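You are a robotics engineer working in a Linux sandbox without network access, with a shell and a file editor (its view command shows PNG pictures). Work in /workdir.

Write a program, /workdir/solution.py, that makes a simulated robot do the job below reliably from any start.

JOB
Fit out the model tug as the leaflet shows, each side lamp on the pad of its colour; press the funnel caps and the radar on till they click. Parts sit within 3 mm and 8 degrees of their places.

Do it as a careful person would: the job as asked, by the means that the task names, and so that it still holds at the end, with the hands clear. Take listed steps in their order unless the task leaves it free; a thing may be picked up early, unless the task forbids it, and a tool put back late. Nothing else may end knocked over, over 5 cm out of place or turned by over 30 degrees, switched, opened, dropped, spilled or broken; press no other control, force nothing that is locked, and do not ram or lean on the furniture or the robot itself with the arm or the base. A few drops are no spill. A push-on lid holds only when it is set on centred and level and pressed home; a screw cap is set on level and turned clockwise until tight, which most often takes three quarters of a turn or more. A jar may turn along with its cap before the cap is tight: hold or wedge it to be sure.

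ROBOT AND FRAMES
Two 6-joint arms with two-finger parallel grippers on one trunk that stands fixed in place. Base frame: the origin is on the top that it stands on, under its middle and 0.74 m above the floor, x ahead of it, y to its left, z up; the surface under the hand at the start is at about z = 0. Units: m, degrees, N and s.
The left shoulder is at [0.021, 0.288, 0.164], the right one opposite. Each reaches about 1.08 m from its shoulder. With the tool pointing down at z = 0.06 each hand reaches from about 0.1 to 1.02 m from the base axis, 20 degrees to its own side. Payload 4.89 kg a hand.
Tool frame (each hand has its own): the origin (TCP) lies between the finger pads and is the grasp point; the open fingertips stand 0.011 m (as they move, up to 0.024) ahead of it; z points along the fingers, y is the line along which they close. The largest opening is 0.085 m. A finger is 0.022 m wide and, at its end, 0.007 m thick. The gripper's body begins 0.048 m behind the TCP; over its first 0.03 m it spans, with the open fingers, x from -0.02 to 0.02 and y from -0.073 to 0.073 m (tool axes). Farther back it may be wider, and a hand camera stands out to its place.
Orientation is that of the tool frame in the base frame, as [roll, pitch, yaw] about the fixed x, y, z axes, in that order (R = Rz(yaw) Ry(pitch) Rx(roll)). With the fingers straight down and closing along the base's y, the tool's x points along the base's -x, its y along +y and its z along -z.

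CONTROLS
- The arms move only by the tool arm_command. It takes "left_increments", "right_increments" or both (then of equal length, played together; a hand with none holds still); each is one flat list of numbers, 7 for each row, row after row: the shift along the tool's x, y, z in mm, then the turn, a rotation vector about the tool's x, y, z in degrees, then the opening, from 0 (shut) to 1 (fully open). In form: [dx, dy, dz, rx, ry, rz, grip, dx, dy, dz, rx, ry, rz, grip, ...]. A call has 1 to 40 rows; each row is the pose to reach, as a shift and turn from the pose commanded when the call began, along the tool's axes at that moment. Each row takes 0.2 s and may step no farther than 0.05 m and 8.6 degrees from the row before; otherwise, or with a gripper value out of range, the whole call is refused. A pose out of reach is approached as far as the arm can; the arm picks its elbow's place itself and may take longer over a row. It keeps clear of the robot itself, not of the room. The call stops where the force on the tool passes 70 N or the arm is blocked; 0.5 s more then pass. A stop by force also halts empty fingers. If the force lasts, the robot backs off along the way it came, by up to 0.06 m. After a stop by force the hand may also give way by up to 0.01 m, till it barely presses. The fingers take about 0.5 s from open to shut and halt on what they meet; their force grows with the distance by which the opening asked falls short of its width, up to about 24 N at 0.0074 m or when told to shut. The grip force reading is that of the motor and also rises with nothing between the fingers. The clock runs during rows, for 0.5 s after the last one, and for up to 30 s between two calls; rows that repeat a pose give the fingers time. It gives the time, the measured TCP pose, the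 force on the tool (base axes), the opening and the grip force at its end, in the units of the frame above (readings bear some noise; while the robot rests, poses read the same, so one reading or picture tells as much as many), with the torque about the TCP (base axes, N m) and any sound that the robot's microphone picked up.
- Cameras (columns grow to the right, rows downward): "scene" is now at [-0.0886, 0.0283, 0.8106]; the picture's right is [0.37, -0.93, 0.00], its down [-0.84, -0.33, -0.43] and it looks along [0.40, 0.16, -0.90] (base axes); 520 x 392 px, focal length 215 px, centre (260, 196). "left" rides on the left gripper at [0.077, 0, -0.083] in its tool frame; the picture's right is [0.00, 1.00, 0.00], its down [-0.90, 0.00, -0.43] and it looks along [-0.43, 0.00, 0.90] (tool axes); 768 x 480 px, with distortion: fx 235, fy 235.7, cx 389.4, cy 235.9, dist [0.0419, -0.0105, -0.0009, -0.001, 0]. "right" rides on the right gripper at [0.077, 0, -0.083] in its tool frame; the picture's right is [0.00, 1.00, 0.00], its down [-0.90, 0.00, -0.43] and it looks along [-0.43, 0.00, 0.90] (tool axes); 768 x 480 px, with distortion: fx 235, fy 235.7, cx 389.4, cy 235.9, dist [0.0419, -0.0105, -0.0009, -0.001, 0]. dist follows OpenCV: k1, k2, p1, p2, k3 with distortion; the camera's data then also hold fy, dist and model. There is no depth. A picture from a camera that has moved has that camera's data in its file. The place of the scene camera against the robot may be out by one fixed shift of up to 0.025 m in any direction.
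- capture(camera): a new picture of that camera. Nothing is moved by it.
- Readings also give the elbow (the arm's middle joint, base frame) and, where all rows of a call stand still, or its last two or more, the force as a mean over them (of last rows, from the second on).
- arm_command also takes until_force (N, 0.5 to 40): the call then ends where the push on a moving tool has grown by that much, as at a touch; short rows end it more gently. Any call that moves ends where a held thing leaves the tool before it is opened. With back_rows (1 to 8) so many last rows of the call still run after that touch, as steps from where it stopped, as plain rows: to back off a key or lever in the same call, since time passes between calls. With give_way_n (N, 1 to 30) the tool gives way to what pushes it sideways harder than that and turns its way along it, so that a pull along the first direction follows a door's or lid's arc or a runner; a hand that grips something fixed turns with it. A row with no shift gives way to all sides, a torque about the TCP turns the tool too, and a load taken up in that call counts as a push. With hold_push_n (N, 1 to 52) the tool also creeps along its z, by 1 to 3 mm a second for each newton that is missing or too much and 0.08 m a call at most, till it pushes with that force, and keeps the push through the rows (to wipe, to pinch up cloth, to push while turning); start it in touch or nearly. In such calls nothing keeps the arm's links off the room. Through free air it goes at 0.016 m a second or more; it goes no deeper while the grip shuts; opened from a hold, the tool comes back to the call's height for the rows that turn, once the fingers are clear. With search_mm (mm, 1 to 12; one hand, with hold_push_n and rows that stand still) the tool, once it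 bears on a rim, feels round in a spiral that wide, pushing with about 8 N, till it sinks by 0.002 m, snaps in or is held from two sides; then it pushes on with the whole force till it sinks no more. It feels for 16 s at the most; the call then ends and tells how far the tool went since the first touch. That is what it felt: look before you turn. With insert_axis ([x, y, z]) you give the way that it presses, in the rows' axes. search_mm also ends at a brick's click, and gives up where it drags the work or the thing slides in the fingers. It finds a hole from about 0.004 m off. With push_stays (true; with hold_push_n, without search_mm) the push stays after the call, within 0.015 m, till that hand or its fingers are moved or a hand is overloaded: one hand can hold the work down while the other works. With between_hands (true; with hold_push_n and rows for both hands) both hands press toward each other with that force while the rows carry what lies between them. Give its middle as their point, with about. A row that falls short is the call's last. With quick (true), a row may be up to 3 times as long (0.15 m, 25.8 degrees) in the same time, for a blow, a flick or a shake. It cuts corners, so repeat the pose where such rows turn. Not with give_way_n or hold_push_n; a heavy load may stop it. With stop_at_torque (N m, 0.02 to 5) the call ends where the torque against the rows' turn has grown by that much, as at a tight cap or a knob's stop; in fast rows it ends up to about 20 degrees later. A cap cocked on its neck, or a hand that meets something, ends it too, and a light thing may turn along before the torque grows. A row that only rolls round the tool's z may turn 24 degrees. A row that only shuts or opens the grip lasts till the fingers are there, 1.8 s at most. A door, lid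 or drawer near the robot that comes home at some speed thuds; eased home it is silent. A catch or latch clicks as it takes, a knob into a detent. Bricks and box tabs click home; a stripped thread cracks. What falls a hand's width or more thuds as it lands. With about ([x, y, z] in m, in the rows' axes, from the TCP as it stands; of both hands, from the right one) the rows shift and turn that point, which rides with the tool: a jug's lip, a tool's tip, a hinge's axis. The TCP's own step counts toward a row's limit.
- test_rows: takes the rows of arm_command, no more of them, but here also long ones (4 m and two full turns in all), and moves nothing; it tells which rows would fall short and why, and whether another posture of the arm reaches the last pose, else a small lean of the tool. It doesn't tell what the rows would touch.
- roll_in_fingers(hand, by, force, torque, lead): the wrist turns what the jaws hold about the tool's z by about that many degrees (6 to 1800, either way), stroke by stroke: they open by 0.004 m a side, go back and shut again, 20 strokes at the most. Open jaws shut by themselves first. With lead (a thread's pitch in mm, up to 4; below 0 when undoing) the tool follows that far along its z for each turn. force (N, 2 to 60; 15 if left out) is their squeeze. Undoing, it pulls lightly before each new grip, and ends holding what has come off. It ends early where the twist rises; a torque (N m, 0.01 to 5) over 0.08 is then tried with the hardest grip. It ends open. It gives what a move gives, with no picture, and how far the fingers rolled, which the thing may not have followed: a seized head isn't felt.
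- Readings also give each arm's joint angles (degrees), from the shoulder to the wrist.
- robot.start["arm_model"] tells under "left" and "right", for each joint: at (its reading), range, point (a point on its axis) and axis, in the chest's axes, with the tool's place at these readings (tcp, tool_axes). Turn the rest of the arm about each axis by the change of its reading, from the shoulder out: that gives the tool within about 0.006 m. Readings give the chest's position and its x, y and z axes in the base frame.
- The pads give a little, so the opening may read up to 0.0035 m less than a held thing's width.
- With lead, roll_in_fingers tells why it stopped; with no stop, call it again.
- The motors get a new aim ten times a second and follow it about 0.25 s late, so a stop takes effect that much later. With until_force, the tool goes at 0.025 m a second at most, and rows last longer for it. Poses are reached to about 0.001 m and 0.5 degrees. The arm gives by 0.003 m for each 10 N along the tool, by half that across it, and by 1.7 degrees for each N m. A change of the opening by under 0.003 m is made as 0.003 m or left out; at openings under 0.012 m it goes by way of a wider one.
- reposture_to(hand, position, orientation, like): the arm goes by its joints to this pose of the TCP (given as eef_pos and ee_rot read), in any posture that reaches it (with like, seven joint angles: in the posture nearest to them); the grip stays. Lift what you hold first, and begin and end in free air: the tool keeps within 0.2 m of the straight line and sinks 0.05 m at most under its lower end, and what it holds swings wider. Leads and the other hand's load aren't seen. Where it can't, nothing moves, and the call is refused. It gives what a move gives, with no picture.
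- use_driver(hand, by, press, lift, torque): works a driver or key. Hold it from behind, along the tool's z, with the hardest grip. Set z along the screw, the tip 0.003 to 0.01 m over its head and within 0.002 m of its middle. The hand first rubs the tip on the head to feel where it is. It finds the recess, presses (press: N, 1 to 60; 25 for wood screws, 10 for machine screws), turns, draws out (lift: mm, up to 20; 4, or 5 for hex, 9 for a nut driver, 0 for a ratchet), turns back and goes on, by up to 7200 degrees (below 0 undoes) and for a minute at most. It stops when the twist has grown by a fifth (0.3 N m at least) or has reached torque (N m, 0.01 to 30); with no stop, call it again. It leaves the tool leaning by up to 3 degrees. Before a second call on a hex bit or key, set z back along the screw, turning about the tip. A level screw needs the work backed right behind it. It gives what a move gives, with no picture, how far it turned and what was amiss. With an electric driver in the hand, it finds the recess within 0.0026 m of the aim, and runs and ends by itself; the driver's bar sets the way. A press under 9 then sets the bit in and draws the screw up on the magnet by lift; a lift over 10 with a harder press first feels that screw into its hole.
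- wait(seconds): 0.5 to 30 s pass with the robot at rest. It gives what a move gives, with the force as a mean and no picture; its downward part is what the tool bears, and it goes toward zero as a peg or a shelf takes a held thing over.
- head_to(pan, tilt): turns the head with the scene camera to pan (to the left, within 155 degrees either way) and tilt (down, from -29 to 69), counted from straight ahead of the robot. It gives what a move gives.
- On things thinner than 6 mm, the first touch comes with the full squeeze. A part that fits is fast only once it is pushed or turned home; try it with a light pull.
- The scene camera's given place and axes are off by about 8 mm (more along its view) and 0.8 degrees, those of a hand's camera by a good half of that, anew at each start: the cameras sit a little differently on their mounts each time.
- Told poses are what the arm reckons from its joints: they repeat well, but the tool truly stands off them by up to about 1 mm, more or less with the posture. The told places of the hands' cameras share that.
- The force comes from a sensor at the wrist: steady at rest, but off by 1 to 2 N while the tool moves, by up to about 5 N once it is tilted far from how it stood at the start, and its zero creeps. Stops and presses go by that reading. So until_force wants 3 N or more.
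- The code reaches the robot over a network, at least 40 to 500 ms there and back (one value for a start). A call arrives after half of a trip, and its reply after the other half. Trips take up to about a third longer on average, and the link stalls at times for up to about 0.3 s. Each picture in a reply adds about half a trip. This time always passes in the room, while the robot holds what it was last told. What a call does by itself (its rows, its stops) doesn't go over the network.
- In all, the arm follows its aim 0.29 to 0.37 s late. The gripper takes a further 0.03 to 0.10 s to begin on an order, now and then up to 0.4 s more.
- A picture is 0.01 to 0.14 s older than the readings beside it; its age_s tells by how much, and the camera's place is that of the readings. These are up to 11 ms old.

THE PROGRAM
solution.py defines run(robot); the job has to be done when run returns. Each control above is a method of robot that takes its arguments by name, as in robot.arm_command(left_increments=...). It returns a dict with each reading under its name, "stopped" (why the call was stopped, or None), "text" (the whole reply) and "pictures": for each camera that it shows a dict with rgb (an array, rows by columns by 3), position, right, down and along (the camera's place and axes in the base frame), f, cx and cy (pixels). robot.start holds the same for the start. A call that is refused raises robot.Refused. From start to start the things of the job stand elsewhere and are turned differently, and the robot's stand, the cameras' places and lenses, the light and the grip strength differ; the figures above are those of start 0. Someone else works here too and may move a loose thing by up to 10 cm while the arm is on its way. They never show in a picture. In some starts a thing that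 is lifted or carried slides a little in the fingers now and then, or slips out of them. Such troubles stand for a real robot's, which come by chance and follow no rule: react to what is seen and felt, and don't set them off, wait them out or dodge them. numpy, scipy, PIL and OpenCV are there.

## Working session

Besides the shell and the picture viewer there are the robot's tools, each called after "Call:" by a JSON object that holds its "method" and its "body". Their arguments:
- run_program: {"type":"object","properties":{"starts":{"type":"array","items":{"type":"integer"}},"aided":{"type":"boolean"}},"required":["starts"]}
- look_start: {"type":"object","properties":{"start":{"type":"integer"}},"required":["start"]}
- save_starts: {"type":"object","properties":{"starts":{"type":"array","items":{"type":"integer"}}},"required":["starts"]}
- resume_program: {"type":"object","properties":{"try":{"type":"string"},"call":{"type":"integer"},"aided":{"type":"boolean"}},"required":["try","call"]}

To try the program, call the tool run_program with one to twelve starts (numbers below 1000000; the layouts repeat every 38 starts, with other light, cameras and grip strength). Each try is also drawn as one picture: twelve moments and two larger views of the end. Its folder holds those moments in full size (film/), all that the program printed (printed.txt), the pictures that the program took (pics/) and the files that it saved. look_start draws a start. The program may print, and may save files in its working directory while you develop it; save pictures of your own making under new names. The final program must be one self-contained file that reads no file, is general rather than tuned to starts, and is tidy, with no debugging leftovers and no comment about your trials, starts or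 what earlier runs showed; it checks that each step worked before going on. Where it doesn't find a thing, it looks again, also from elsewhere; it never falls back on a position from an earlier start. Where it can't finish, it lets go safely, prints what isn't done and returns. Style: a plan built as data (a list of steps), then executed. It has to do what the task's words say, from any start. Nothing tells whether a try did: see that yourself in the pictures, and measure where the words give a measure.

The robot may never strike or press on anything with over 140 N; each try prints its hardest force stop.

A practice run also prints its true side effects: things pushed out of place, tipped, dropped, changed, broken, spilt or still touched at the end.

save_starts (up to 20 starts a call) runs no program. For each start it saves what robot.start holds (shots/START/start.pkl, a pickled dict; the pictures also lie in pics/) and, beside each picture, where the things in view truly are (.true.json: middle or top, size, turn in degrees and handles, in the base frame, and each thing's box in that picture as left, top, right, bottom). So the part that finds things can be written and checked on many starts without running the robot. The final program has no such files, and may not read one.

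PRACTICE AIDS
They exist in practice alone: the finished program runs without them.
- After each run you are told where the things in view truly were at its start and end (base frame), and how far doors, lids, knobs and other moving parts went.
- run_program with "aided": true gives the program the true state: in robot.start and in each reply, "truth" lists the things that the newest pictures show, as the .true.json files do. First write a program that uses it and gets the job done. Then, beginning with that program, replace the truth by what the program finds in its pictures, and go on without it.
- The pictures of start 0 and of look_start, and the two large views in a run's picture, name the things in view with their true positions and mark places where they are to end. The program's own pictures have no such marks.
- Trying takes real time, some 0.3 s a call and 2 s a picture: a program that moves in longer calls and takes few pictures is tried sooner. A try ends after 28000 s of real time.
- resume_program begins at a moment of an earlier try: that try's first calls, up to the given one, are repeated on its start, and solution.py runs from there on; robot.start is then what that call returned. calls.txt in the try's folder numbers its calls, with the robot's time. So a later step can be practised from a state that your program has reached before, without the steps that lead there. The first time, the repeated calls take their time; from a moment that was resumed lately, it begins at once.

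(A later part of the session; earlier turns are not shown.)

```bash
cd /workdir/src && cat d_hand.py d_parts.py e_vision.py
```

```text
# ---------------------------------------------------------------- the hand, in its tool frame

PAD_WIDTH, PAD_LENGTH, WIDEST = 0.022, 0.0375, 0.085


def fingertip_z(opening):
    """How far the fingertips stand ahead of the TCP."""
    return np.sqrt(0.0575 ** 2 - (opening / 2 - 0.0057) ** 2) - 0.033


def link(half_width, *joints):
    """A bar of the finger linkage round its (y, z, radius) joints."""
    return [(x, y + r * np.cos(a), z + r * np.sin(a))
            for x in (-half_width, half_width) for y, z, r in joints for a in np.arange(0.5, 8) * np.pi / 4]


@lru_cache(maxsize=None)
def hand_shape(opening):
    y, tip = opening / 2 / MM, fingertip_z(opening) / MM
    inner, outer = (y + 7.5, tip - 44.5), (y + 25.5, tip - 51)
    crank = np.arctan2(inner[1] + 77.5, inner[0] - 13.2) - 0.99
    knuckle = (30.6 + 31.7 * np.cos(crank), -83.5 + 31.7 * np.sin(crank))
    pad = [(s * x, tip - z) for s in (-1, 1) for x, z in ((11, 37.5), (11, 4), (9.8, 1.2), (7, 0))]
    finger = [("black", [(x, y + t, z) for x, z in pad for t in (0, 7.5)]),
              ("black", box((-7.5, 7.5), (y + 7, y + 13), (tip - 5, tip - 40)) + link(7.5, (*inner, 6), (*outer, 6.5))),
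              ("black", link(19.5, (*inner, 6.5), (13.2, -77.5, 6.5))),
              ("black", link(13.5, (*outer, 6), (*knuckle, 6.5))),
              ("black", link(13.5, (*knuckle, 6.5), (30.6, -83.5, 8)))]
    solids = [Solid(paint, np.array(corners) * (1, side, 1)) for side in (-1, 1) for paint, corners in finger]
    body = [*box((-15, 15), (-20, 20), (-48, -50)), *box((-22, 22), (-30, 30), (-70, -90)), *cylinder(76, -150, -100, facets=12)]
    return Shape(solids + [Solid("black", body)], 3)


# ---------------------------------------------------------------- the kit: origins at the foot, x toward the bow, z up

PEG_HEIGHT, MAT_HEIGHT, DECK_HEIGHT = 0.009, 0.008, 0.066


def pegs(z, height, places=((0, 0),)):
    return [Solid("peg", lathe([(3, 0), (3, height - 1.6), (1.8, height)], at=(x, y, z), facets=16)) for x, y in places]


def hull_shape():
    deck = np.array(both_sides([(-167.5, 21.5), (-160.7, 34.5), (-143.3, 44.7), (-115, 48), (-50, 51.5), (40, 51.5),
                                (82.5, 47.5), (115, 40.2), (143.8, 26.2), (160.6, 12.5), (167.5, 3)]))
    places = both_sides([(-148, 22), (-112, 16), (-66, 10), (108, 27)]) + [(-18, 0), (62, 0), (140, 0)]
    return Shape([Solid("deck", prism(deck, 65.7, 66)), *pegs(66, 9, places),
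                  Solid("slate", prism(deck * (1.024, 1.058), 58, 65.7) + prism(deck * (0.85, 0.6), 12, 13), plain=True),
                  Solid("black", box((-135, 135), (-45, 45), (0, 12)), plain=True)], 2.5)


def wheelhouse_shape():
    panes = [((-18.6, 23), (-6.4, 23)), ((-2.6, 23), (9.6, 23)), ((15.8, 21.2), (23.2, 13.8)), ((25, 9.8), (25, -9.8))]
    panes += [((a, -b), (c, -d)) for (a, b), (c, d) in panes[:3]]
    return Shape([Solid("cream", prism(both_sides([(-24, 23), (14, 23), (25, 12)]), 0, 29.8)), *pegs(29.8, 8, [(-12, 0), (12, 0)]),
                  *(Solid("black", prism([*pane, *np.array(pane) * 1.008], 15, 25.5)) for pane in panes)])


def boat_shape():
    hull = np.array(both_sides([(12, 15.5), (8.3, 26.3), (0, 33), (-8.3, 26.3), (-12, 15.5)]))
    return Shape([Solid("orange", prism(hull, 0, 15.7)), Solid("white", prism(hull - 1.7 * unit(hull * (1, 0.2)), 15.7, 17.8))])


def lamp_shape(colour):
    return Shape([Solid(colour, cylinder(12.8, 0, 16)), Solid("brass", lathe([(6.4, 16), (6.4, 17), (3, 20)]))], 1.2)


def pads_shape(opening):
    """The finger pads as their own camera sees them."""
    y, tip = opening / 2 / MM, fingertip_z(opening) / MM + 0.1
    face = [(side * x, tip - z) for side in (-1, 1) for x, z in ((10.8, 37.2), (10.8, 4.1), (9.6, 1.2), (6.7, 0))]
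    layers = [Solid(paint, [(x, side * (y + t), z) for x, z in face for t in span])
              for side in (-1, 1) for paint, span in (("black", (0, 1.6)), ("slate", (1.6, 6.8)))]
    return Shape(layers + [Solid("black", box((-11, 9), (side * (y + 0.5), side * (y + 8)), (tip - 42, tip - 20)), plain=True)
                           for side in (-1, 1)], 0.7)


SHAPES = {
    "mat": Shape([Solid("mat", box((-140, 140), (-390, 390), (0, 8)))], 6),
    "leaflet": Shape([Solid("white", [(x, y, z) for x, z in ((0, 4), (152, 268), (152.3, 267.8)) for y in (-210, 210)]),
                      Solid("slate", [(x, y, z) for x, z in ((-1, 0), (154, 266), (193, 0)) for y in (-208, 208)], plain=True)], 6),
    "hull": hull_shape(),
    "deckhouse": Shape([Solid("white", prism(both_sides([(-59, 23), (-53, 29), (53, 29), (59, 23)]), 0, 27.8)),
                        *pegs(27.8, 9, [(-38, 15), (-38, -15), (16, 0), (42, 0)])], 2),
    "roof": Shape([Solid("orange", prism(both_sides([(-30, 29), (14, 29), (32, 13)]), 0, 11.8)),
                   Solid("red", cylinder(14.6, 11.8, 12, at=(0, 21, 0))), Solid("green", cylinder(14.6, 11.8, 12, at=(0, -21, 0))),
                   *pegs(11.8, 9, [(-19, 0), (21, 0), (0, 21), (0, -21)])]),
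    "wheelhouse": wheelhouse_shape(),
    "work boat": boat_shape(),
    "winch": Shape([Solid("slate", prism(both_sides([(-14, 19), (-12, 21), (12, 21), (14, 19)]), 0, 12.2)),
                    *(Solid("slate", box((-9.5, 9.5), (side * 15.2, side * 18.6), (12.2, 31.3))) for side in (-1, 1)),
                    Solid("rope", cylinder(15, -15.2, 15.2, at=(0, 0, 22.6), axis="y"))]),
    "funnel": Shape([Solid("yellow", cylinder(22, 0, 39.7)), Solid("red", cylinder(22.2, 25.8, 32.5)), *pegs(39.7, 8)]),
    "capstan": Shape([Solid("red", cylinder(17.6, 0, 17)), Solid("red", lathe([(7.8, 17), (11.1, 22.7), (6, 24.3), (0, 25)]))]),
    "mast": Shape([Solid("white", cylinder(17.3, 0, 15.3)), Solid("white", lathe([(5.8, 15.3), (4.7, 52)])),
                   Solid("white", cylinder(18.2, 52, 55)), *pegs(55, 7.5)]),
    "radar": Shape([Solid("slate", cylinder(16, 0, 13)), Solid("blue", box((-3.8, 3.8), (-18.8, 18.8), (13, 20)))], 1.2),
    "funnel cap": Shape([Solid("black", cylinder(22.8, 0, 11.8)), Solid("black", cylinder(10, 11.8, 15.9))], 1.2),
    "searchlight": Shape([Solid("brass", cylinder(13.8, 0, 13.3)),
                          Solid("brass", lathe([(4.9, -6.4), (6.9, -3.2), (6.9, 6.4)], at=(0, 0, 19.6), axis="x")),
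                          Solid("white", cylinder(12.2, 6.4, 6.9, at=(0, 0, 19.6), axis="x"))], 1.2),
    "bollard": Shape([Solid("black", cylinder(12.6, 0, 16)), Solid("black", lathe([(6.3, 16), (8, 18.5), (5.1, 19.5), (0, 20)]))], 1.2),
    "red lamp": lamp_shape("red"),
    "green lamp": lamp_shape("green"),
}


# ---------------------------------------------------------------- pictures

@dataclass(eq=False)
class Body:
    """A shape at a pose: in the base frame, or in the tool frame while it rides with a hand. One that isn't sure needs a close look."""
    name: str
    shape: Shape
    pose: np.ndarray
    rides: bool = False
    sure: bool = False
    views: list = field(default_factory=list)

    @property
    def centre(self):
        return apply(self.pose, self.shape.centre)


class Camera:
    """A hand's camera, with its pose in the tool frame; its pictures are straightened to those of a pinhole."""

    def __init__(self, picture, tool):
        self.middle, self.size = np.array([picture["cx"], picture["cy"]], np.float32), np.array(picture["rgb"].shape[1::-1])
        self.focus = np.float32(1.045 * picture["f"])
        told, wanted = (np.array([[fx, 0, picture["cx"]], [0, fy, picture["cy"]], [0, 0, 1]])
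                        for fx, fy in ((picture["f"], picture["fy"]), (self.focus, self.focus)))
        self.maps = cv2.initUndistortRectifyMap(told, np.array(picture["dist"]), None, wanted, tuple(self.size), cv2.CV_32FC1)
        self.pose = inverse(tool) @ pose(picture["position"], np.c_[picture["right"], picture["down"], picture["along"]])

    def straighten(self, rgb):
        """The picture without distortion, a little smoothed, in sixteenths of a colour level."""
        straight = cv2.remap(rgb.astype(np.float32), *self.maps, cv2.INTER_CUBIC, borderMode=cv2.BORDER_REPLICATE)
        return np.int16(16 * cv2.GaussianBlur(straight, (0, 0), 0.6))

    def project(self, points):
        return points[..., :2] * (self.focus / np.maximum(points[..., 2:], 0.001)) + self.middle

    def frames(self, pixels, margin=4):
        return np.all((pixels > margin) & (pixels < self.size - 1 - margin), axis=-1)


class View:
    """A picture of a hand's camera, with the pose of that hand and the bodies that rode with it."""

    def __init__(self, image, camera, tool, riders):
        self.image, self.camera, self.tool, self.riders = image, camera, tool, riders

    @property
    def pose(self):
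        return self.tool @ self.camera.pose

    def seen(self, body):
        """The body's pose in the camera's frame."""
        return inverse(self.camera.pose if body.rides else self.pose) @ body.pose

    def hidden(self, points, bodies):
        """Which of these points of the camera's frame lie behind one of the bodies."""
        hidden, sight = np.zeros(len(points), bool), unit(points)
        for body in [*self.riders, *bodies]:
            T = self.seen(body)
            centre = apply(T, body.shape.centre)
            near = np.flatnonzero(~hidden & (centre @ centre - (sight @ centre) ** 2 < body.shape.radius ** 2))
            if len(near):
                back = inverse(T)
                hidden[near] = body.shape.hides(apply(back, points[near]), back[:3, 3])
        return hidden

    def window(self, centre, radius, bodies):
        """The colour codes round a place, blanked where something stands before it."""
        point = apply(inverse(self.pose), centre)
        half = 1.2 * radius * self.camera.focus * np.linalg.norm(point) / max(point[2], 0.03) ** 2
        low, high = (np.clip(self.camera.project(point) + side * half, 2, self.camera.size - 2).astype(int) for side in (-1, 1))
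        codes = np.full(self.image.shape[:2], UNSEEN, np.int32)
        if np.all(high > low):
            u, v = np.meshgrid(*(np.linspace(a, b, 48) for a, b in zip(low, high)))
            rays = unit(np.c_[(np.c_[u.ravel(), v.ravel()] - self.camera.middle) / self.camera.focus, np.ones(u.size)])
            hidden = self.hidden(rays * max(np.linalg.norm(point) - 0.5 * radius, 0.15 * (radius > 0.1)), bodies).reshape(u.shape)
            hidden = cv2.resize(cv2.dilate(hidden.astype(np.uint8), None), tuple(high - low), interpolation=cv2.INTER_NEAREST)
            area = np.s_[low[1]:high[1], low[0]:high[0]]
            codes[area] = np.where(hidden, UNSEEN, colour_codes(self.image[area] / np.float32(16)))
        return codes

    def outline(self, body, bodies):
        """The body's edge samples in sight: points, pixels, outward directions, lengths in pixels, paints, and which are creases."""
        T, edges = self.seen(body), body.shape.edges
        sight = inverse(T)[:3, 3] - edges[:, :3]
        a, b = edges[:, 6:9], edges[:, 9:12]
        sees_a, sees_b = np.einsum("ij,ij->i", sight, a) > 0, np.einsum("ij,ij->i", sight, b) > 0
        crease = sees_a & sees_b & (np.einsum("ij,ij->i", a, b) < 0.8)
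        rows = np.flatnonzero((sees_a != sees_b) | crease)
        points = apply(T, edges[rows, :3])
        framed = self.camera.frames(self.camera.project(points)) & (points[:, 2] > 0.02)
        rows = rows[framed][~self.hidden(points[framed], [body, *(other for other in bodies if other is not body)])]
        edges = edges[rows]
        pixels, ahead, outside = (self.camera.project(apply(T, edges[:, :3] + 0.1 * MM * step))
                                  for step in (0, edges[:, 3:6], edges[:, 6:9] + edges[:, 9:12]))
        along = (ahead - pixels) / (0.1 * MM)
        across = unit(along[:, ::-1] * [1, -1])
        across *= np.where(np.einsum("ij,ij->i", across, outside - pixels) < 0, -1, 1)[:, None]
        return edges[:, :3], pixels, across, np.linalg.norm(along, axis=1) * edges[:, 12], edges[:, 13].astype(int), crease[rows]

    def find_edges(self, body, bodies, reach):
        """For the body's edge samples, the likeliest step in colour within reach pixels: points, pixels, directions, weights, most weight."""
        points, pixels, across, lengths, paints, crease = self.outline(body, bodies)
        if len(points) == 0:
            return points, pixels, across, lengths, 0
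        steps = np.arange(-np.ceil(2 * reach) - 4, np.ceil(2 * reach) + 5) / 2
        where = (pixels[:, None] + steps[:, None] * across[:, None]).astype(np.float32)
        colours = np.maximum(cv2.remap(self.image, where, None, cv2.INTER_CUBIC, borderMode=cv2.BORDER_REPLICATE), 0) / np.float32(16)
        contrast = np.linalg.norm(colours[:, 2:] - colours[:, :-2], axis=2)
        before, peak, after = contrast[:, 2:-4], contrast[:, 3:-3], contrast[:, 4:-2]
        likeness = likeness_table()[paints[:, None], colour_codes(colours)]
        inside, outside = likeness[:, 1:-7], likeness[:, 7:-1]
        fitting = np.where(crease[:, None], 0.6 * np.minimum(inside, outside) + 0.1, (inside + 0.05) / (inside + 0.7 * outside + 0.25))
        strength = fitting * peak ** 2 / (peak ** 2 + 20 + 0.3 * colours[:, 4:-4].mean(axis=2)) * (peak >= before) * (peak >= after)
        merit = strength * peak ** 0.3 * np.exp(-1.5 * (steps[4:-4] / reach) ** 2)
        best = np.arange(len(points)), merit.argmax(axis=1)
        summit = (before - after)[best] / np.minimum((before - 2 * peak + after)[best], -1e-6)
        offset = steps[4:-4][best[1]] + 0.25 * np.clip(summit, -1, 1)
        return points, pixels + offset[:, None] * across, across, strength[best] * np.minimum(lengths, 3), np.minimum(lengths, 3).sum()


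# ---------------------------------------------------------------- fitting shapes to edges

class Unknown:
    """A rigid move of some bodies, or of a camera on its mount, about a frame; slack is its spread in mm and degrees."""

    def __init__(self, movers, frame, slack):
        self.movers, self.frame, self.start = movers, frame, frame
        self.slack = np.r_[np.array(slack[:3]) * MM, np.radians(slack[3:])]

    @property
    def moved(self):
        change = inverse(self.start) @ self.frame
        return np.r_[change[:3, 3], rotvec(change[:3, :3])]

    def move_to(self, frame):
        change, self.frame = frame @ inverse(self.frame), frame
        for mover in self.movers:
            mover.pose = change @ mover.pose

    def influence(self, view, body, points, gradients):
        """How the six parts of the move change residuals with these gradients at these points of the camera's frame."""
        if view.camera in self.movers:
            frame, sign = inverse(view.camera.pose) @ self.frame, -1
        elif body in self.movers:
            frame, sign = inverse(view.camera.pose if body.rides else view.pose) @ self.frame, 1
        else:
            return np.zeros((len(points), 6))
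        gradients = sign * gradients @ frame[:3, :3]
        return np.c_[gradients, np.cross(apply(inverse(frame), points), gradients)]


def fit(unknowns, sightings, bodies, reaches=(4, 2.5, 1.5), weigh=None):
    """Makes the unknown moves that lay the edges of each (view, body) on its picture's. Returns the share of edges found."""
    slack = np.concatenate([unknown.slack for unknown in unknowns])
    for reach in reaches:
        matches = [(view, body, *view.find_edges(body, bodies, reach)) for view, body in sightings]
        for tolerance in reach * np.array([0.6, 0.4, 0.3]):
            H = np.diag(1 / slack ** 2)
            g = np.concatenate([unknown.moved for unknown in unknowns]) / slack ** 2
            found = 0
            for view, body, local, pixels, across, weights, _ in matches:
                points = apply(view.seen(body), local)
                errors = np.einsum("ij,ij->i", view.camera.project(points) - pixels, across)
                gradients = across * view.camera.focus / points[:, 2:]
                gradients = np.c_[gradients, -np.einsum("ij,ij->i", gradients, points[:, :2]) / points[:, 2]]
                J = np.hstack([unknown.influence(view, body, points, gradients) for unknown in unknowns])
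                weights = weights / (1 + (errors / tolerance) ** 2) ** 2
                found += weights.sum()
                if weigh:
                    weights = weights * weigh(body, local)
                H, g = H + J.T @ (J * weights[:, None]), g + J.T @ (errors * weights)
            for unknown, step in zip(unknowns, np.linalg.solve(H, -g).reshape(-1, 6)):
                unknown.move_to(unknown.frame @ pose(step[:3], from_rotvec(step[3:])))
    return found / (sum(match[-1] for match in matches) + 10)


def fit_from(offsets, unknown, sightings, bodies, reaches):
    """Fits from each of these offsets of the unknown's frame and keeps the best. Returns its share of edges found."""
    first, options = unknown.frame, []
    for offset in offsets:
        unknown.start = first @ offset
        unknown.move_to(unknown.start)
        options.append((fit([unknown], sightings, bodies, reaches), unknown.frame))
    share, unknown.start = max(options, key=lambda option: option[0])
    unknown.move_to(unknown.start)
    return share


def grid(xs=(0,), ys=(0,), zs=(0,)):
    return [pose(np.array(shift) * MM) for shift in itertools.product(xs, ys, zs)]


def aim_at_pads(views, opening):
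    """Moves a camera on its mount till it sees its own pads where they are. Returns that sighting."""
    camera, pads = views[0].camera, Body("pads", pads_shape(opening), np.eye(4), rides=True)
    mean = View(np.int16(sum(view.image / np.float32(len(views)) for view in views)), camera, np.eye(4), [])
    grey = ndimage.gaussian_filter(mean.image.mean(axis=2), 1)
    patches = ndimage.label(grey < 0.6 * np.median(grey[-40:, 100:200]) + 0.4 * np.median(grey[:len(grey) // 2]))[0]
    rows, columns = np.nonzero(np.isin(patches, patches[-1][patches[-1] > 0]))
    aside = (columns - camera.middle[0]) / camera.focus
    tips = np.array([(columns[half & (rows == rows[half].min() + 1)].mean(), rows[half].min())
                     for half in (np.abs(aside - 0.5 * side) < 0.5 for side in (-1, 1))])
    between_tips = np.r_[tips.mean(axis=0) - camera.middle, camera.focus] * (opening + 0.002) / np.ptp(tips[:, 0])
    camera.pose = shifted(camera.pose, (0.009, 0, fingertip_z(opening)) - apply(camera.pose, between_tips))
    unknown = Unknown([camera], pose(camera.pose[:3, 3]), (3, 3, 3, 0.1, 0.1, 0.1))
    fit_from(grid((-2, 0, 2), (0,), (-4, -2, 0, 2, 4)), unknown, [(mean, pads)], [], (6, 3, 2))
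    return mean, pads
```

```bash
cd /workdir/src && cat f_search.py g_world.py h_space.py
```

```text
# ---------------------------------------------------------------- searching for a shape by its colours

RANDOM = np.random.default_rng(0)


def agreement(shape, rotations, positions, windows):
    """For each pose, up to 1: how far the pictures show the shape's paints inside its outline and not just outside."""
    skin, shell, _ = shape.probes
    points = np.c_[np.r_[skin[:, :3], shell[:, :3]], np.ones(len(skin) + len(shell), np.float32)].T
    total = 0
    for view, codes in windows:
        back = inverse(view.pose)
        R, t = np.float32(back[:3, :3] @ rotations), np.float32(apply(back, positions))
        local = (np.concatenate([R, t[:, :, None]], axis=2).reshape(-1, 4) @ points).reshape(len(R), 3, -1)
        scale = view.camera.focus / np.maximum(local[:, 2], 0.001)
        u, v = (np.clip(local[:, k] * scale + (view.camera.middle[k] + 0.5), 0, view.camera.size[k] - 1).astype(np.int32) for k in (0, 1))
        seen = codes[v, u]
        eye = -np.einsum("hji,hj->hi", R, t)
        facing, one, other = (eye @ normals.T - np.einsum("ij,ij->i", rows[:, :3], normals)
                              for rows, normals in ((skin, skin[:, 3:6]), (shell, shell[:, 6:9]), (shell, shell[:, 9:12])))
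        inner, outer = np.maximum(facing, 0), (one * other < 0) * shell[:, 12]
        inside, outside = np.hsplit(shape_likeness(shape)[seen], [len(skin)])
        inside = np.maximum(0.4 * inside, likeness_table()[skin[:, 6].astype(int), seen[:, :len(skin)]])
        total = total + (inner * (inside - 0.5)).sum(axis=1) / (inner.sum(axis=1) + 1e-9)
        total = total - (outer * (outside - 0.5)).sum(axis=1) / (outer.sum(axis=1) + 1e-9)
    return total / len(windows)


def upright_turns(ups, yaws):
    """Rotations that bring each of these directions of a shape to the top and then turn it about the vertical."""
    axes = np.cross(ups, UP) + [1e-9, 0, 0]
    tilts = Rotation.from_rotvec(unit(axes) * np.arccos(np.clip(unit(ups)[:, 2:], -1, 1)))
    return (Rotation.from_euler("z", np.reshape(yaws, (-1, 1)), degrees=True) * tilts).as_matrix()


def search(shape, spot, spread, windows, floor, ups, hinge=np.zeros(3), yaws=(-180, 180), count=1200):
    """Climbs from many resting poses round a spot, some tipped about the hinge, to those that agree best with the pictures."""
    feet = np.r_[shape.corners[ConvexHull(shape.corners).vertices][::1 + len(shape.corners) // 100], shape.skin[::1 + len(shape.skin) // 120, :3]]
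    free = [np.linalg.norm(hinge), np.linalg.norm(hinge), 1]

    def rated(rotations, centres):
        positions = np.c_[centres, np.zeros(len(centres))] - rotations @ shape.centre
        points = feet @ rotations.transpose(0, 2, 1) + positions[:, None]
        positions[:, 2] += (floor(points) - points[..., 2]).max(axis=1)
        return agreement(shape, rotations, positions, windows), rotations, centres, positions

    picks = np.where(RANDOM.random(count) < 0.4, 0, RANDOM.integers(len(ups), size=count))
    tips = Rotation.from_rotvec(np.maximum(RANDOM.uniform(-0.5, 0.65, (count, 1)), 0) * hinge).as_matrix()
    best = rated(tips @ upright_turns(ups[picks], RANDOM.uniform(*yaws, count)), spot[:2] + RANDOM.normal(0, spread, (count, 2)))
    for keep, step in ((48, 1), (32, 0.8), (24, 0.6), (16, 0.45), (12, 0.3), (10, 0.2), (8, 0.15), (8, 0.1)):
        ranks, standing = np.argsort(-best[0]), best[1][:, 2, 2] > 0.7
        order = np.union1d(ranks[standing[ranks]][:keep // 2], ranks[~standing[ranks]][:keep // 2 + 2])
        rotations, centres = (np.repeat(column[order], 12, axis=0) for column in best[1:3])
        size = step * RANDOM.random((len(centres), 1)) * (np.arange(len(centres)) % 12 > 0)[:, None]
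        turns = RANDOM.normal(0, 0.5, (len(centres), 3)) * size * np.where(RANDOM.random(size.shape) < 0.5, free, UP)
        tried = rated(Rotation.from_rotvec(turns).as_matrix() @ rotations, centres + RANDOM.normal(0, 0.3 * shape.radius, centres.shape) * size)
        winners = tried[0].reshape(-1, 12).argmax(axis=1) + 12 * np.arange(len(order))
        best = [column[winners] for column in tried]
    return [(best[0][k], pose(best[3][k], best[1][k])) for k in np.argsort(-best[0])]


class Votes:
    """The colours that several pictures show just above each cell of the table."""
    CELL = 0.003

    def __init__(self, views, floor, bodies, low=(0.0, -0.58), high=(0.62, 0.62)):
        x, y = np.meshgrid(*(np.arange(a, b, self.CELL) for a, b in zip(low, high)), indexing="ij")
        self.cells = np.stack([x, y, x], axis=-1)
        self.cells[..., 2] = floor(self.cells) + 0.011
        self.ballots, self.turnout = [], np.zeros(x.size, np.float32)
        for view in views:
            points = apply(inverse(view.pose), self.cells.reshape(-1, 3))
            pixels, ranges = view.camera.project(points), np.linalg.norm(points, axis=1)
            rows = np.flatnonzero(view.camera.frames(pixels) & (points[:, 2] > 0.05) & (ranges < 0.45))
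            rows = rows[~view.hidden(points[rows], bodies)]
            u, v = np.rint(pixels[rows]).astype(int).T
            weights = np.float32((0.3 / np.maximum(ranges[rows], 0.2)) ** 3)
            self.ballots.append((rows, colour_codes(view.image[v, u] / 16), weights))
            self.turnout[rows] += weights

    def spots(self, shape):
        """The places where the shape's paints gather in a patch of about its size, likeliest first."""
        tally = np.zeros_like(self.turnout)
        for rows, codes, weights in self.ballots:
            tally[rows] += weights * shape_likeness(shape)[codes]
        tally = (tally / (self.turnout + 0.1)).reshape(self.cells.shape[:2]) ** 2
        size = 0.3 * np.ptp(shape.corners[:, :2], axis=0).min() / self.CELL
        peaks = ndimage.gaussian_filter(tally, size) - 0.8 * ndimage.gaussian_filter(tally, 3 * size)
        tops = (peaks == ndimage.maximum_filter(peaks, int(2 * size) + 5)) & (peaks > 0.04)
        return list(self.cells[tops][np.argsort(-peaks[tops])])


# ---------------------------------------------------------------- what is where

KIT = {"deckhouse": 1, "roof": 1, "wheelhouse": 1, "work boat": 1, "funnel": 2, "capstan": 1, "radar": 1, "winch": 1,
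       "mast": 1, "funnel cap": 2, "red lamp": 1, "green lamp": 1, "searchlight": 1, "bollard": 4}
ROUND = {"funnel", "capstan", "mast", "funnel cap", "red lamp", "green lamp", "bollard"}
TWO_WAY = {"work boat", "winch", "radar"}


def middle_frame(body):
    return pose(body.centre, rot("z", heading(body.pose[:3, 0])))


class World:
    def __init__(self):
        self.mat = self.leaflet = self.hull = None
        self.loose, self.fitted, self.views = [], [], []

    @property
    def bodies(self):
        return [body for body in (self.leaflet, self.hull, *self.fitted, *self.loose) if body]

    def off_mat(self, points):
        """How far the points lie outside the mat's edge; below 0 inside."""
        offset = np.abs((points[..., :2] - self.mat.pose[:2, 3]) @ self.mat.pose[:2, :2]) - self.mat.shape.corners.max(axis=0)[:2]
        return np.maximum(offset[..., 0], offset[..., 1])

    def floor(self, points):
        return MAT_HEIGHT * (self.off_mat(points) < 0) if self.mat else 0 * points[..., 0]

    def best_views(self, centre, views, count, ignore=None):
        """Of the views that see this place, near ones from differing directions."""
        others, offers, chosen = [body for body in self.bodies if body is not ignore], [], []
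        for view in views:
            point = apply(inverse(view.pose), centre + np.array([[0, 0, 0.006], [0, 0, 0.015]]))
            if point[0, 2] > 0.04 and view.camera.frames(view.camera.project(point), 8).all() and not view.hidden(point, others).any():
                offers.append((view, unit(view.pose[:3, 3] - centre), np.linalg.norm(point[0])))
        while offers and len(chosen) < count:
            offers.sort(key=lambda offer: offer[2] * (1 + sum(np.exp(-angle_between(offer[1], taken[1]) / 20) for taken in chosen)))
            chosen.append(offers.pop(0))
        return [view for view, _, reach in chosen if reach < 2.2 * chosen[0][2]]

    def hinge(self, spot, radius):
        """The axis about which a thing at this spot may tip over the mat's edge; zero if it is far from it."""
        steps = 0.008 * np.eye(3)
        outward = unit(self.off_mat(spot + steps) - self.off_mat(spot - steps))
        return np.cross(UP, outward) * (abs(self.off_mat(spot)) < radius + 0.006)

    def recognise(self, name, spot, views):
        """A mark for how well a part of this kind explains the pictures of a spot, and that part."""
        shape = SHAPES[name]
        views = self.best_views(spot, views, 4)
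        if not views:
            return 0, None
        windows = [(view, view.window(spot, 1.4 * shape.radius + 0.006, self.bodies)) for view in views]
        hinge = self.hinge(spot, shape.radius)
        found = search(shape, spot, 0.25 * shape.radius, windows, self.floor, shape.rests, hinge)
        if found[0][0] < 0.2:
            return 0, None
        poses = [T for score, T in found if score > found[0][0] - 0.2]
        poses += [T for upright in (True, False) for first in [T for T in poses if (tilt(T) < 45) == upright][:1] for T in self.lookalikes(name, first)]
        options, tipping = [], 8 if hinge.any() else 2
        for T in poses:
            if all(self.differs(name, T, other) for _, _, other in options):
                body = Body(name, shape, T)
                unknown = Unknown([body], middle_frame(body), (2, 2, 1.5, tipping, tipping, 8))
                edges = fit([unknown], [(view, body) for view in views], self.bodies, (3, 2, 1.5))
                colours = agreement(shape, body.pose[None, :3, :3], body.pose[None, :3, 3], windows)[0]
                options.append((edges + colours - 0.25 * (tilt(T) > 135), body, T))
        return max(options, key=lambda option: option[0])[:2]

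    @staticmethod
    def lookalikes(name, T):
        """The poses that fill nearly the same space."""
        shape = SHAPES[name]
        turns = [] if name in ROUND | TWO_WAY else [turn("z", angle) for angle in ((180,) if name == "deckhouse" else (90, 180, 270))]
        if 60 < tilt(T) < 120 and name not in TWO_WAY:
            flip = pose(rotation=T[:3, :3].T @ rot("z", 180) @ T[:3, :3])
            turns += [flip] + [flip @ other for other in turns]
        return [T @ pose(shape.centre) @ other @ pose(-shape.centre) for other in turns]

    @staticmethod
    def differs(name, A, B):
        centre, spin = SHAPES[name].centre, angle_between(A[:3, 0], B[:3, 0])
        spin = 0 if name in ROUND else min(spin, 180 - spin) if name in TWO_WAY else spin
        return spin > 20 or angle_between(A[:3, 2], B[:3, 2]) > 15 or np.linalg.norm(apply(A, centre) - apply(B, centre)) > 0.005

    def taken(self, spot):
        """Whether a known body or the robot stands at this spot."""
        near = [body for body in self.bodies if np.linalg.norm(body.centre - spot) < body.shape.radius + 0.01]
        return (np.hypot(spot[0] - BASE_XY[0], abs(spot[1]) - BASE_XY[1]) < 0.075 or np.hypot(*spot[:2]) < 0.06 or
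                any(solid.depth(apply(inverse(body.pose), spot[None]))[0] > -0.004 for body in near for solid in body.shape.solids))

    def missing(self):
        names = [body.name for body in self.loose + self.fitted]
        return [name for name, count in KIT.items() for _ in range(count - names.count(name))]

    def find_parts(self, views, names=KIT, lowest=0.45):
        """Adds the missing parts that the views show; sure matches go first, so each spot gets the kind that suits it."""
        votes, offers = Votes(views, self.floor, [self.leaflet, self.hull, *self.fitted]), []
        spots = {name: votes.spots(SHAPES[name]) for name in names if name in self.missing()}
        for least, tries in ((1.05, 1), (0.85, 4), (0.7, 8), (lowest, 8)):
            for name in (name for name in spots if name in self.missing()):
                free, count = [spot for spot in spots[name] if not self.taken(spot)], tries * self.missing().count(name)
                offers += [self.recognise(name, spot, views) for spot in free[:count]]
                spots[name] = free[count:]
            for mark, body in sorted(offers, key=lambda offer: -offer[0]):
                if mark > least and body.name in self.missing() and not self.taken(body.centre):
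                    body.sure = mark > 0.7 and self.level_height(body) is not None
                    body.mark = mark  #dev
                    self.loose.append(body)

    def find_large(self, name, spot, spread, views, yaws, slack):
        """The share of the edges of the mat, the leaflet or the hull that the views show, and that thing."""
        shape = SHAPES[name]
        windows = [(view, view.window(np.array(spot), 1, [])) for view in views]
        body = Body(name, shape, search(shape, np.array(spot), spread, windows, self.floor, UP[None], yaws=yaws)[0][1])
        unknown, sightings = Unknown([body], middle_frame(body), slack), [(view, body) for view in views]
        length = "xs" if name == "hull" else "ys"
        flips = [np.eye(4), turn("z", 180)] if name == "hull" else [np.eye(4)]
        fit_from([T @ flip for T in grid(**{length: range(-40, 41, 20)}) for flip in flips], unknown, sightings, [], (12, 7, 4))
        return fit_from(grid(**{length: range(-15, 16, 5)}), unknown, sightings, [], (6, 4, 3)), body

    def find_room(self, views):
        """Finds the mat, the leaflet behind it and the hull. Returns whether all three show well."""
        self.mat = None
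        mat, self.mat = self.find_large("mat", (0.32, 0, 0), 0.06, views, (-15, 15), (10, 10, 0.02, 0.002, 0.002, 3))
        leaflet, self.leaflet = self.find_large("leaflet", apply(self.mat.pose, (0.27, 0, 0)), 0.03, views, (-15, 15), (10, 10, 0.1, 0.02, 0.3, 3))
        hull, self.hull = self.find_large("hull", self.mat.centre - (0.05, 0, 0), 0.08, views, (-180, 180), (10, 10, 2, 2, 2, 5))
        print('room', round(mat, 2), round(leaflet, 2), round(hull, 2))  #dev
        return min(mat, leaflet, hull) > 0.07

    def level_height(self, body):
        """The height of the floor if the body can only stand level on it, else None."""
        outside = self.off_mat(apply(body.pose, body.shape.corners[body.shape.corners[:, 2] < MM]))
        clear_of_mat = self.off_mat(apply(body.pose, body.shape.cloud)).min() > 0.001
        return None if tilt(body.pose) > 12 else MAT_HEIGHT if outside.max() < 0.001 else 0.0 if clear_of_mat else None

    def unknown(self, body, slack, riders=()):
        """The moves open to a body and what it carries; one that stands level is first set level on its floor."""
        unknown, height = Unknown([body, *riders], middle_frame(body), slack), self.level_height(body)
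        if height is not None and body.pose[2, 3] < height + 0.004:
            unknown = Unknown(unknown.movers, body.pose, (*slack[:2], 0.02, 0.02, 0.02, slack[5]))
            unknown.start = pose((*body.pose[:2, 3], height), turn_onto(body.pose[:3, 2], UP) @ body.pose[:3, :3])
            unknown.move_to(unknown.start)
        return unknown

    def calibrate(self, views, pads):
        """Fits the cameras' mounts and the things' poses to each other; pads are sightings of each hand's own pads."""
        cameras = [Unknown([view.camera], view.camera.pose, (3, 3, 3, 0.6, 0.6, 0.6)) for view, _ in pads]
        things = [self.unknown(body, (2, 2, 2, 3, 3, 3)) for body in (self.hull, *self.loose)]
        things.append(Unknown([self.mat], self.mat.pose, (3, 3, 0.02, 0.002, 0.002, 1)))
        sightings = [(view, body) for body in self.loose for view in self.best_views(body.centre, views, 6, body)]
        sightings += [(view, body) for body in (self.mat, self.hull) for view in views]
        fit(cameras + things, sightings + pads, self.bodies, (2, 1.5) if self.loose else (6, 4, 2.5, 1.5),
            lambda body, points: 8 if body.rides else 0.3 if body is self.mat else 1)

    def mark(self, body, views):
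        """Up to 2: how well the body's edges and colours agree with the views."""
        edges = fit([Unknown([], body.pose, (1,) * 6)], [(view, body) for view in views], self.bodies, (1.5,))
        others = [other for other in self.bodies if other is not body]
        windows = [(view, view.window(body.centre, 1.3 * body.shape.radius, others)) for view in views]
        return edges + agreement(body.shape, body.pose[None, :3, :3], body.pose[None, :3, 3], windows)[0]

    def confirm(self, part, view):
        """Refits a loose part to a new view. Returns whether it is still about where it was."""
        before, views = part.pose, [view] + part.views * (self.level_height(part) is None)
        fit_from(grid((0, -2, 2), (0, -2, 2)), self.unknown(part, (2, 2, 1, 3, 3, 5)), [(v, part) for v in views], self.bodies, (4, 2.5, 1.5))
        mark = self.mark(part, [view])
        dev.log("confirm", mark, dev.change(before, part.pose))  #dev
        return mark > 0.6

    def track_held(self, held, view, slack):
        """Refits a part in the fingers. Returns the share of its edges found."""
        before = held.pose  #dev
        unknown = Unknown([held], pose(held.centre), slack)
        share = fit([unknown], [(view, held)], [], (4, 2.5, 1.5))
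        dev.log("held", share, unknown.moved[:3] * 1000, np.degrees(unknown.moved[3:]))  #dev
        dev.keep("held", view, [held], before)  #dev
        return share

    def track_hull(self, views, focus):
        """Refits the hull with what is on it; edges near the focus count most. Returns whether it is still about where it was."""
        bodies = [self.hull, *self.fitted]
        unknown = Unknown(bodies, pose(focus, self.hull.pose[:3, :3]), (2, 2, 1, 0.5, 0.5, 1.5))
        share = fit([unknown], [(view, body) for view in views for body in bodies], self.bodies, (4, 2.5, 1.5),
                    lambda body, points: 0.2 + 1 / (1 + np.sum((apply(body.pose, points) - focus) ** 2, axis=1) / 0.04 ** 2))
        dev.log("hull", share, unknown.moved[:3] * 1000, np.degrees(unknown.moved[3:]))  #dev
        dev.keep("hull", views[0], bodies)  #dev
        return share > 0.1


# ---------------------------------------------------------------- keeping clear

FAR, FINGER_CORNERS = 0.015, 48
# The head's pedestal, plate, post and housing as (from, to, radius).
HEAD = [((0, 0, 0), (0, 0, 0.1), 0.04), ((-0.1, 0, 0.14), (0.05, 0, 0.14), 0.02),
        ((0, 0, 0.15), (-0.06, 0, 0.8), 0.02), ((-0.09, 0, 0.78), (-0.09, 0, 0.85), 0.08)]
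# The room that the robot's controller leaves round a hand, as balls (x, y, z, radius) in the tool frame.
HAND_BALLS = np.array([(0, 0, 0.01, 0.04), (0, 0, -0.045, 0.05), (0, 0.06, -0.05, 0.035), (0, -0.06, -0.05, 0.035),
                       (0.08, 0, -0.09, 0.025), (0, 0, -0.11, 0.068), (0, 0, -0.17, 0.068)])


@lru_cache(maxsize=None)
def hand_boxes(opening):
    """Boxes round the half of the hand with y > 0, as centres and half sizes, and the corners of both halves."""
    y, tip = opening / 2 / MM, fingertip_z(opening) / MM
    spans = MM * np.array([
        [(-8.5, 8.5), (y, y + 7.5), (tip - 3, tip)], [(-11, 11), (y, y + 7.5), (tip - 38, tip - 2.5)],
        [(-7.5, 7.5), (y + 7, y + 13), (tip - 40, tip - 5)], [(-21, 21), (y + 1, y + 15), (-48, tip - 37)],
        [(-15, 15), (y + 1, y + 35), (-48, tip - 43)], [(-15, 15), (y + 1, max(54, y + 35)), (-50, tip - 56)],
        [(-24, 24), (0, max(65, y + 35)), (-96, -46)], [(-64, 0), (0, 20), (-124, -76)],
        [(-42, 42), (0, 42), (-250, -96)], [(36, 108), (0, 18), (-134, -78)]])
    corners = np.vstack([np.array(box(*span)) * (1, side, 1) for span in spans for side in (1, -1)])
    return np.float32(spans.mean(axis=2)), np.float32(np.ptp(spans, axis=2) / 2), corners


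def box_gap(points, centres, halves):
    outside = np.maximum(np.abs(points[:, None] - centres) - halves, 0)
    return np.sqrt(np.einsum("ijk,ijk->ij", outside, outside).min(initial=FAR ** 2))


def capsule_gap(balls, capsules):
    a, b, radii = (np.array(column, float) for column in zip(*capsules))
    offsets = balls[:, None, :3] - a
    along = np.clip((offsets * (b - a)).sum(axis=2) / ((b - a) ** 2).sum(axis=1), 0, 1)
    return (np.linalg.norm(offsets - along[..., None] * (b - a), axis=2) - radii - balls[:, 3:]).min()


def arm_capsules(joints):
    return [(a, b, 0.08) for a, b in zip([joints[0] * (1, 1, 0), *joints], joints)]


def sweep(A, B, side):
    """Tool poses, a row apart, along which the joints turn evenly from A to B; None if an end is out of reach."""
    a, b = joints_for(A, side), joints_for(B, side)
    if a is None or b is None:
        return None
    fine = [forward(a + (b - a) * t, side) for t in np.linspace(0, 1, 9)]
    count = int(8 * max(max(distance(P, Q) / 0.04, twist(P, Q) / 7.5) for P, Q in zip(fine, fine[1:]))) + 1
    return [forward(a + (b - a) * (k + 1) / count, side) for k in range(count)] + [B]


class Space:
    """The room as it is known now, for one arm while the other is parked. The fingers may come close to what lies at a seat's level."""

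    def __init__(self, world, side, without=None, level=None):
        self.world, self.side = world, side
        things = [apply(body.pose, body.shape.cloud) for body in world.bodies if body not in (world.leaflet, without)]
        self.points = np.float32(np.vstack([*things, apply(world.leaflet.pose, world.leaflet.shape.edges[:, :3])]))
        self.tree = cKDTree(self.points[::4])
        if level is not None:
            self.points[np.abs(self.points[:, 2] - level) < 0.007, 2] -= 0.007
        self.walls = world.mat.pose[:2, 3] + (0.36, 0.585)
        joints, tool = arm_frames(PARK_JOINTS)
        self.others = HEAD + arm_capsules(np.r_[joints, [tool[:3, 3]]] * (1, -side, 1))

    def room_gaps(self, points):
        """How far each point is from the walls and the leaflet."""
        leaflet = self.world.leaflet
        return np.min([-leaflet.shape.solids[1].depth(apply(inverse(leaflet.pose), points)) - 0.002,
                       self.walls[0] - points[:, 0], self.walls[1] - points[:, 1], points[:, 1] + 0.68], axis=0)

    def hand_gap(self, T, opening, held=None, grazing=False):
        """How far, up to FAR, the hand and what it holds are from the things. Grazing fingers may come close to the floor."""
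        centres, halves, corners = hand_boxes(round(opening, 3))
        points = apply(np.float32(inverse(T)), self.points)
        points = points[(points[:, 2] < 0.11) & (np.abs(points[:, 1]) < 0.095) & (np.abs(points[:, 0]) < 0.125)]
        near = points[points[:, 2] < 0.04]
        near[:, 1] = np.abs(near[:, 1])
        gap, corners = box_gap(near, centres, halves), apply(T, corners)
        if held:
            gap = min(gap, box_gap(apply(inverse(held.pose), points), held.shape.centre, np.ptp(held.shape.corners, axis=0) / 2))
            corners = np.r_[corners, apply(T @ held.pose, held.shape.corners)]
        heights = corners[:, 2] - self.world.floor(corners)
        heights[:FINGER_CORNERS] *= 10 if grazing else 1
        return min(gap, self.room_gaps(corners).min(), heights.min())

    def arm_gap(self, T):
        """How far the arm is from the robot itself and from the room at this tool pose; -1 where it can't get there."""
        q = joints_for(T, self.side)
        if q is None:
            return -1
        joints = arm_frames(q)[0] * (1, self.side, 1)
        upper, fore, wrist = (np.c_[np.vstack([np.linspace(joints[k], joints[k + 1], count) for k, count in links]), np.full(size, radius)]
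                              for links, size, radius in ((((1, 7), (2, 2)), 9, 0.06), (((3, 7),), 7, 0.055), (((4, 3), (5, 3)), 6, 0.065)))
        hand, links = np.c_[apply(T, HAND_BALLS[:, :3]), HAND_BALLS[:, 3]], np.r_[upper, fore, wrist]
        room = np.min([self.room_gaps(links[:, :3]), self.tree.query(links[:, :3], distance_upper_bound=0.1)[0], links[:, 2]], axis=0)
        return min(capsule_gap(np.r_[hand, wrist], arm_capsules(joints)[:3]), capsule_gap(np.r_[hand, links], self.others),
                   (room - links[:, 3]).min() - 0.01)

    def cost(self, poses, opening):
        """What it costs to pass these tool poses: more for narrow gaps, infinite where the robot can't."""
        arm = hand = FAR
        for T in poses:
            arm = min(arm, self.arm_gap(T))
            hand = min(hand, self.hand_gap(T, opening, grazing=True)) if arm > -0.008 else 0
            if hand < 0.0012:
                return np.inf
        return max(0, 1 - hand / 0.008) ** 2 * 3 + (1 - arm / FAR) ** 2

    def route(self, start, goal, opening, held):
        """The lowest clear way from one tool pose to another, or None."""
        hand = min(0.012, self.hand_gap(start, opening, held), self.hand_gap(goal, opening, held)) * 0.9
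        arm = min(0.005, self.arm_gap(start), self.arm_gap(goal)) - 0.002
        middle = tool_down((0.38, 0.08 * self.side, 0.3))
        for via, height in itertools.product(([], [middle]), (0, 0.1, 0.13, 0.16, 0.2, 0.25, 0.32)):
            up, over = (shifted(T, UP * max(0, height - T[2, 3])) for T in (start, goal))
            corners = [start, up, *via, over, goal]
            legs = [sweep(A, B, self.side) for A, B in zip(corners, corners[1:]) if not np.allclose(A, B)]
            if None not in legs:
                path = [start, *itertools.chain(*legs)]
                probes = path[1:] + [between(A, B, 0.5) for A, B in zip(path, path[1:])]
                if all(self.hand_gap(T, opening, held) >= hand for T in probes) and all(self.arm_gap(T) >= arm for T in path[1:]):
                    return path[1:] + [goal]
        return None
```

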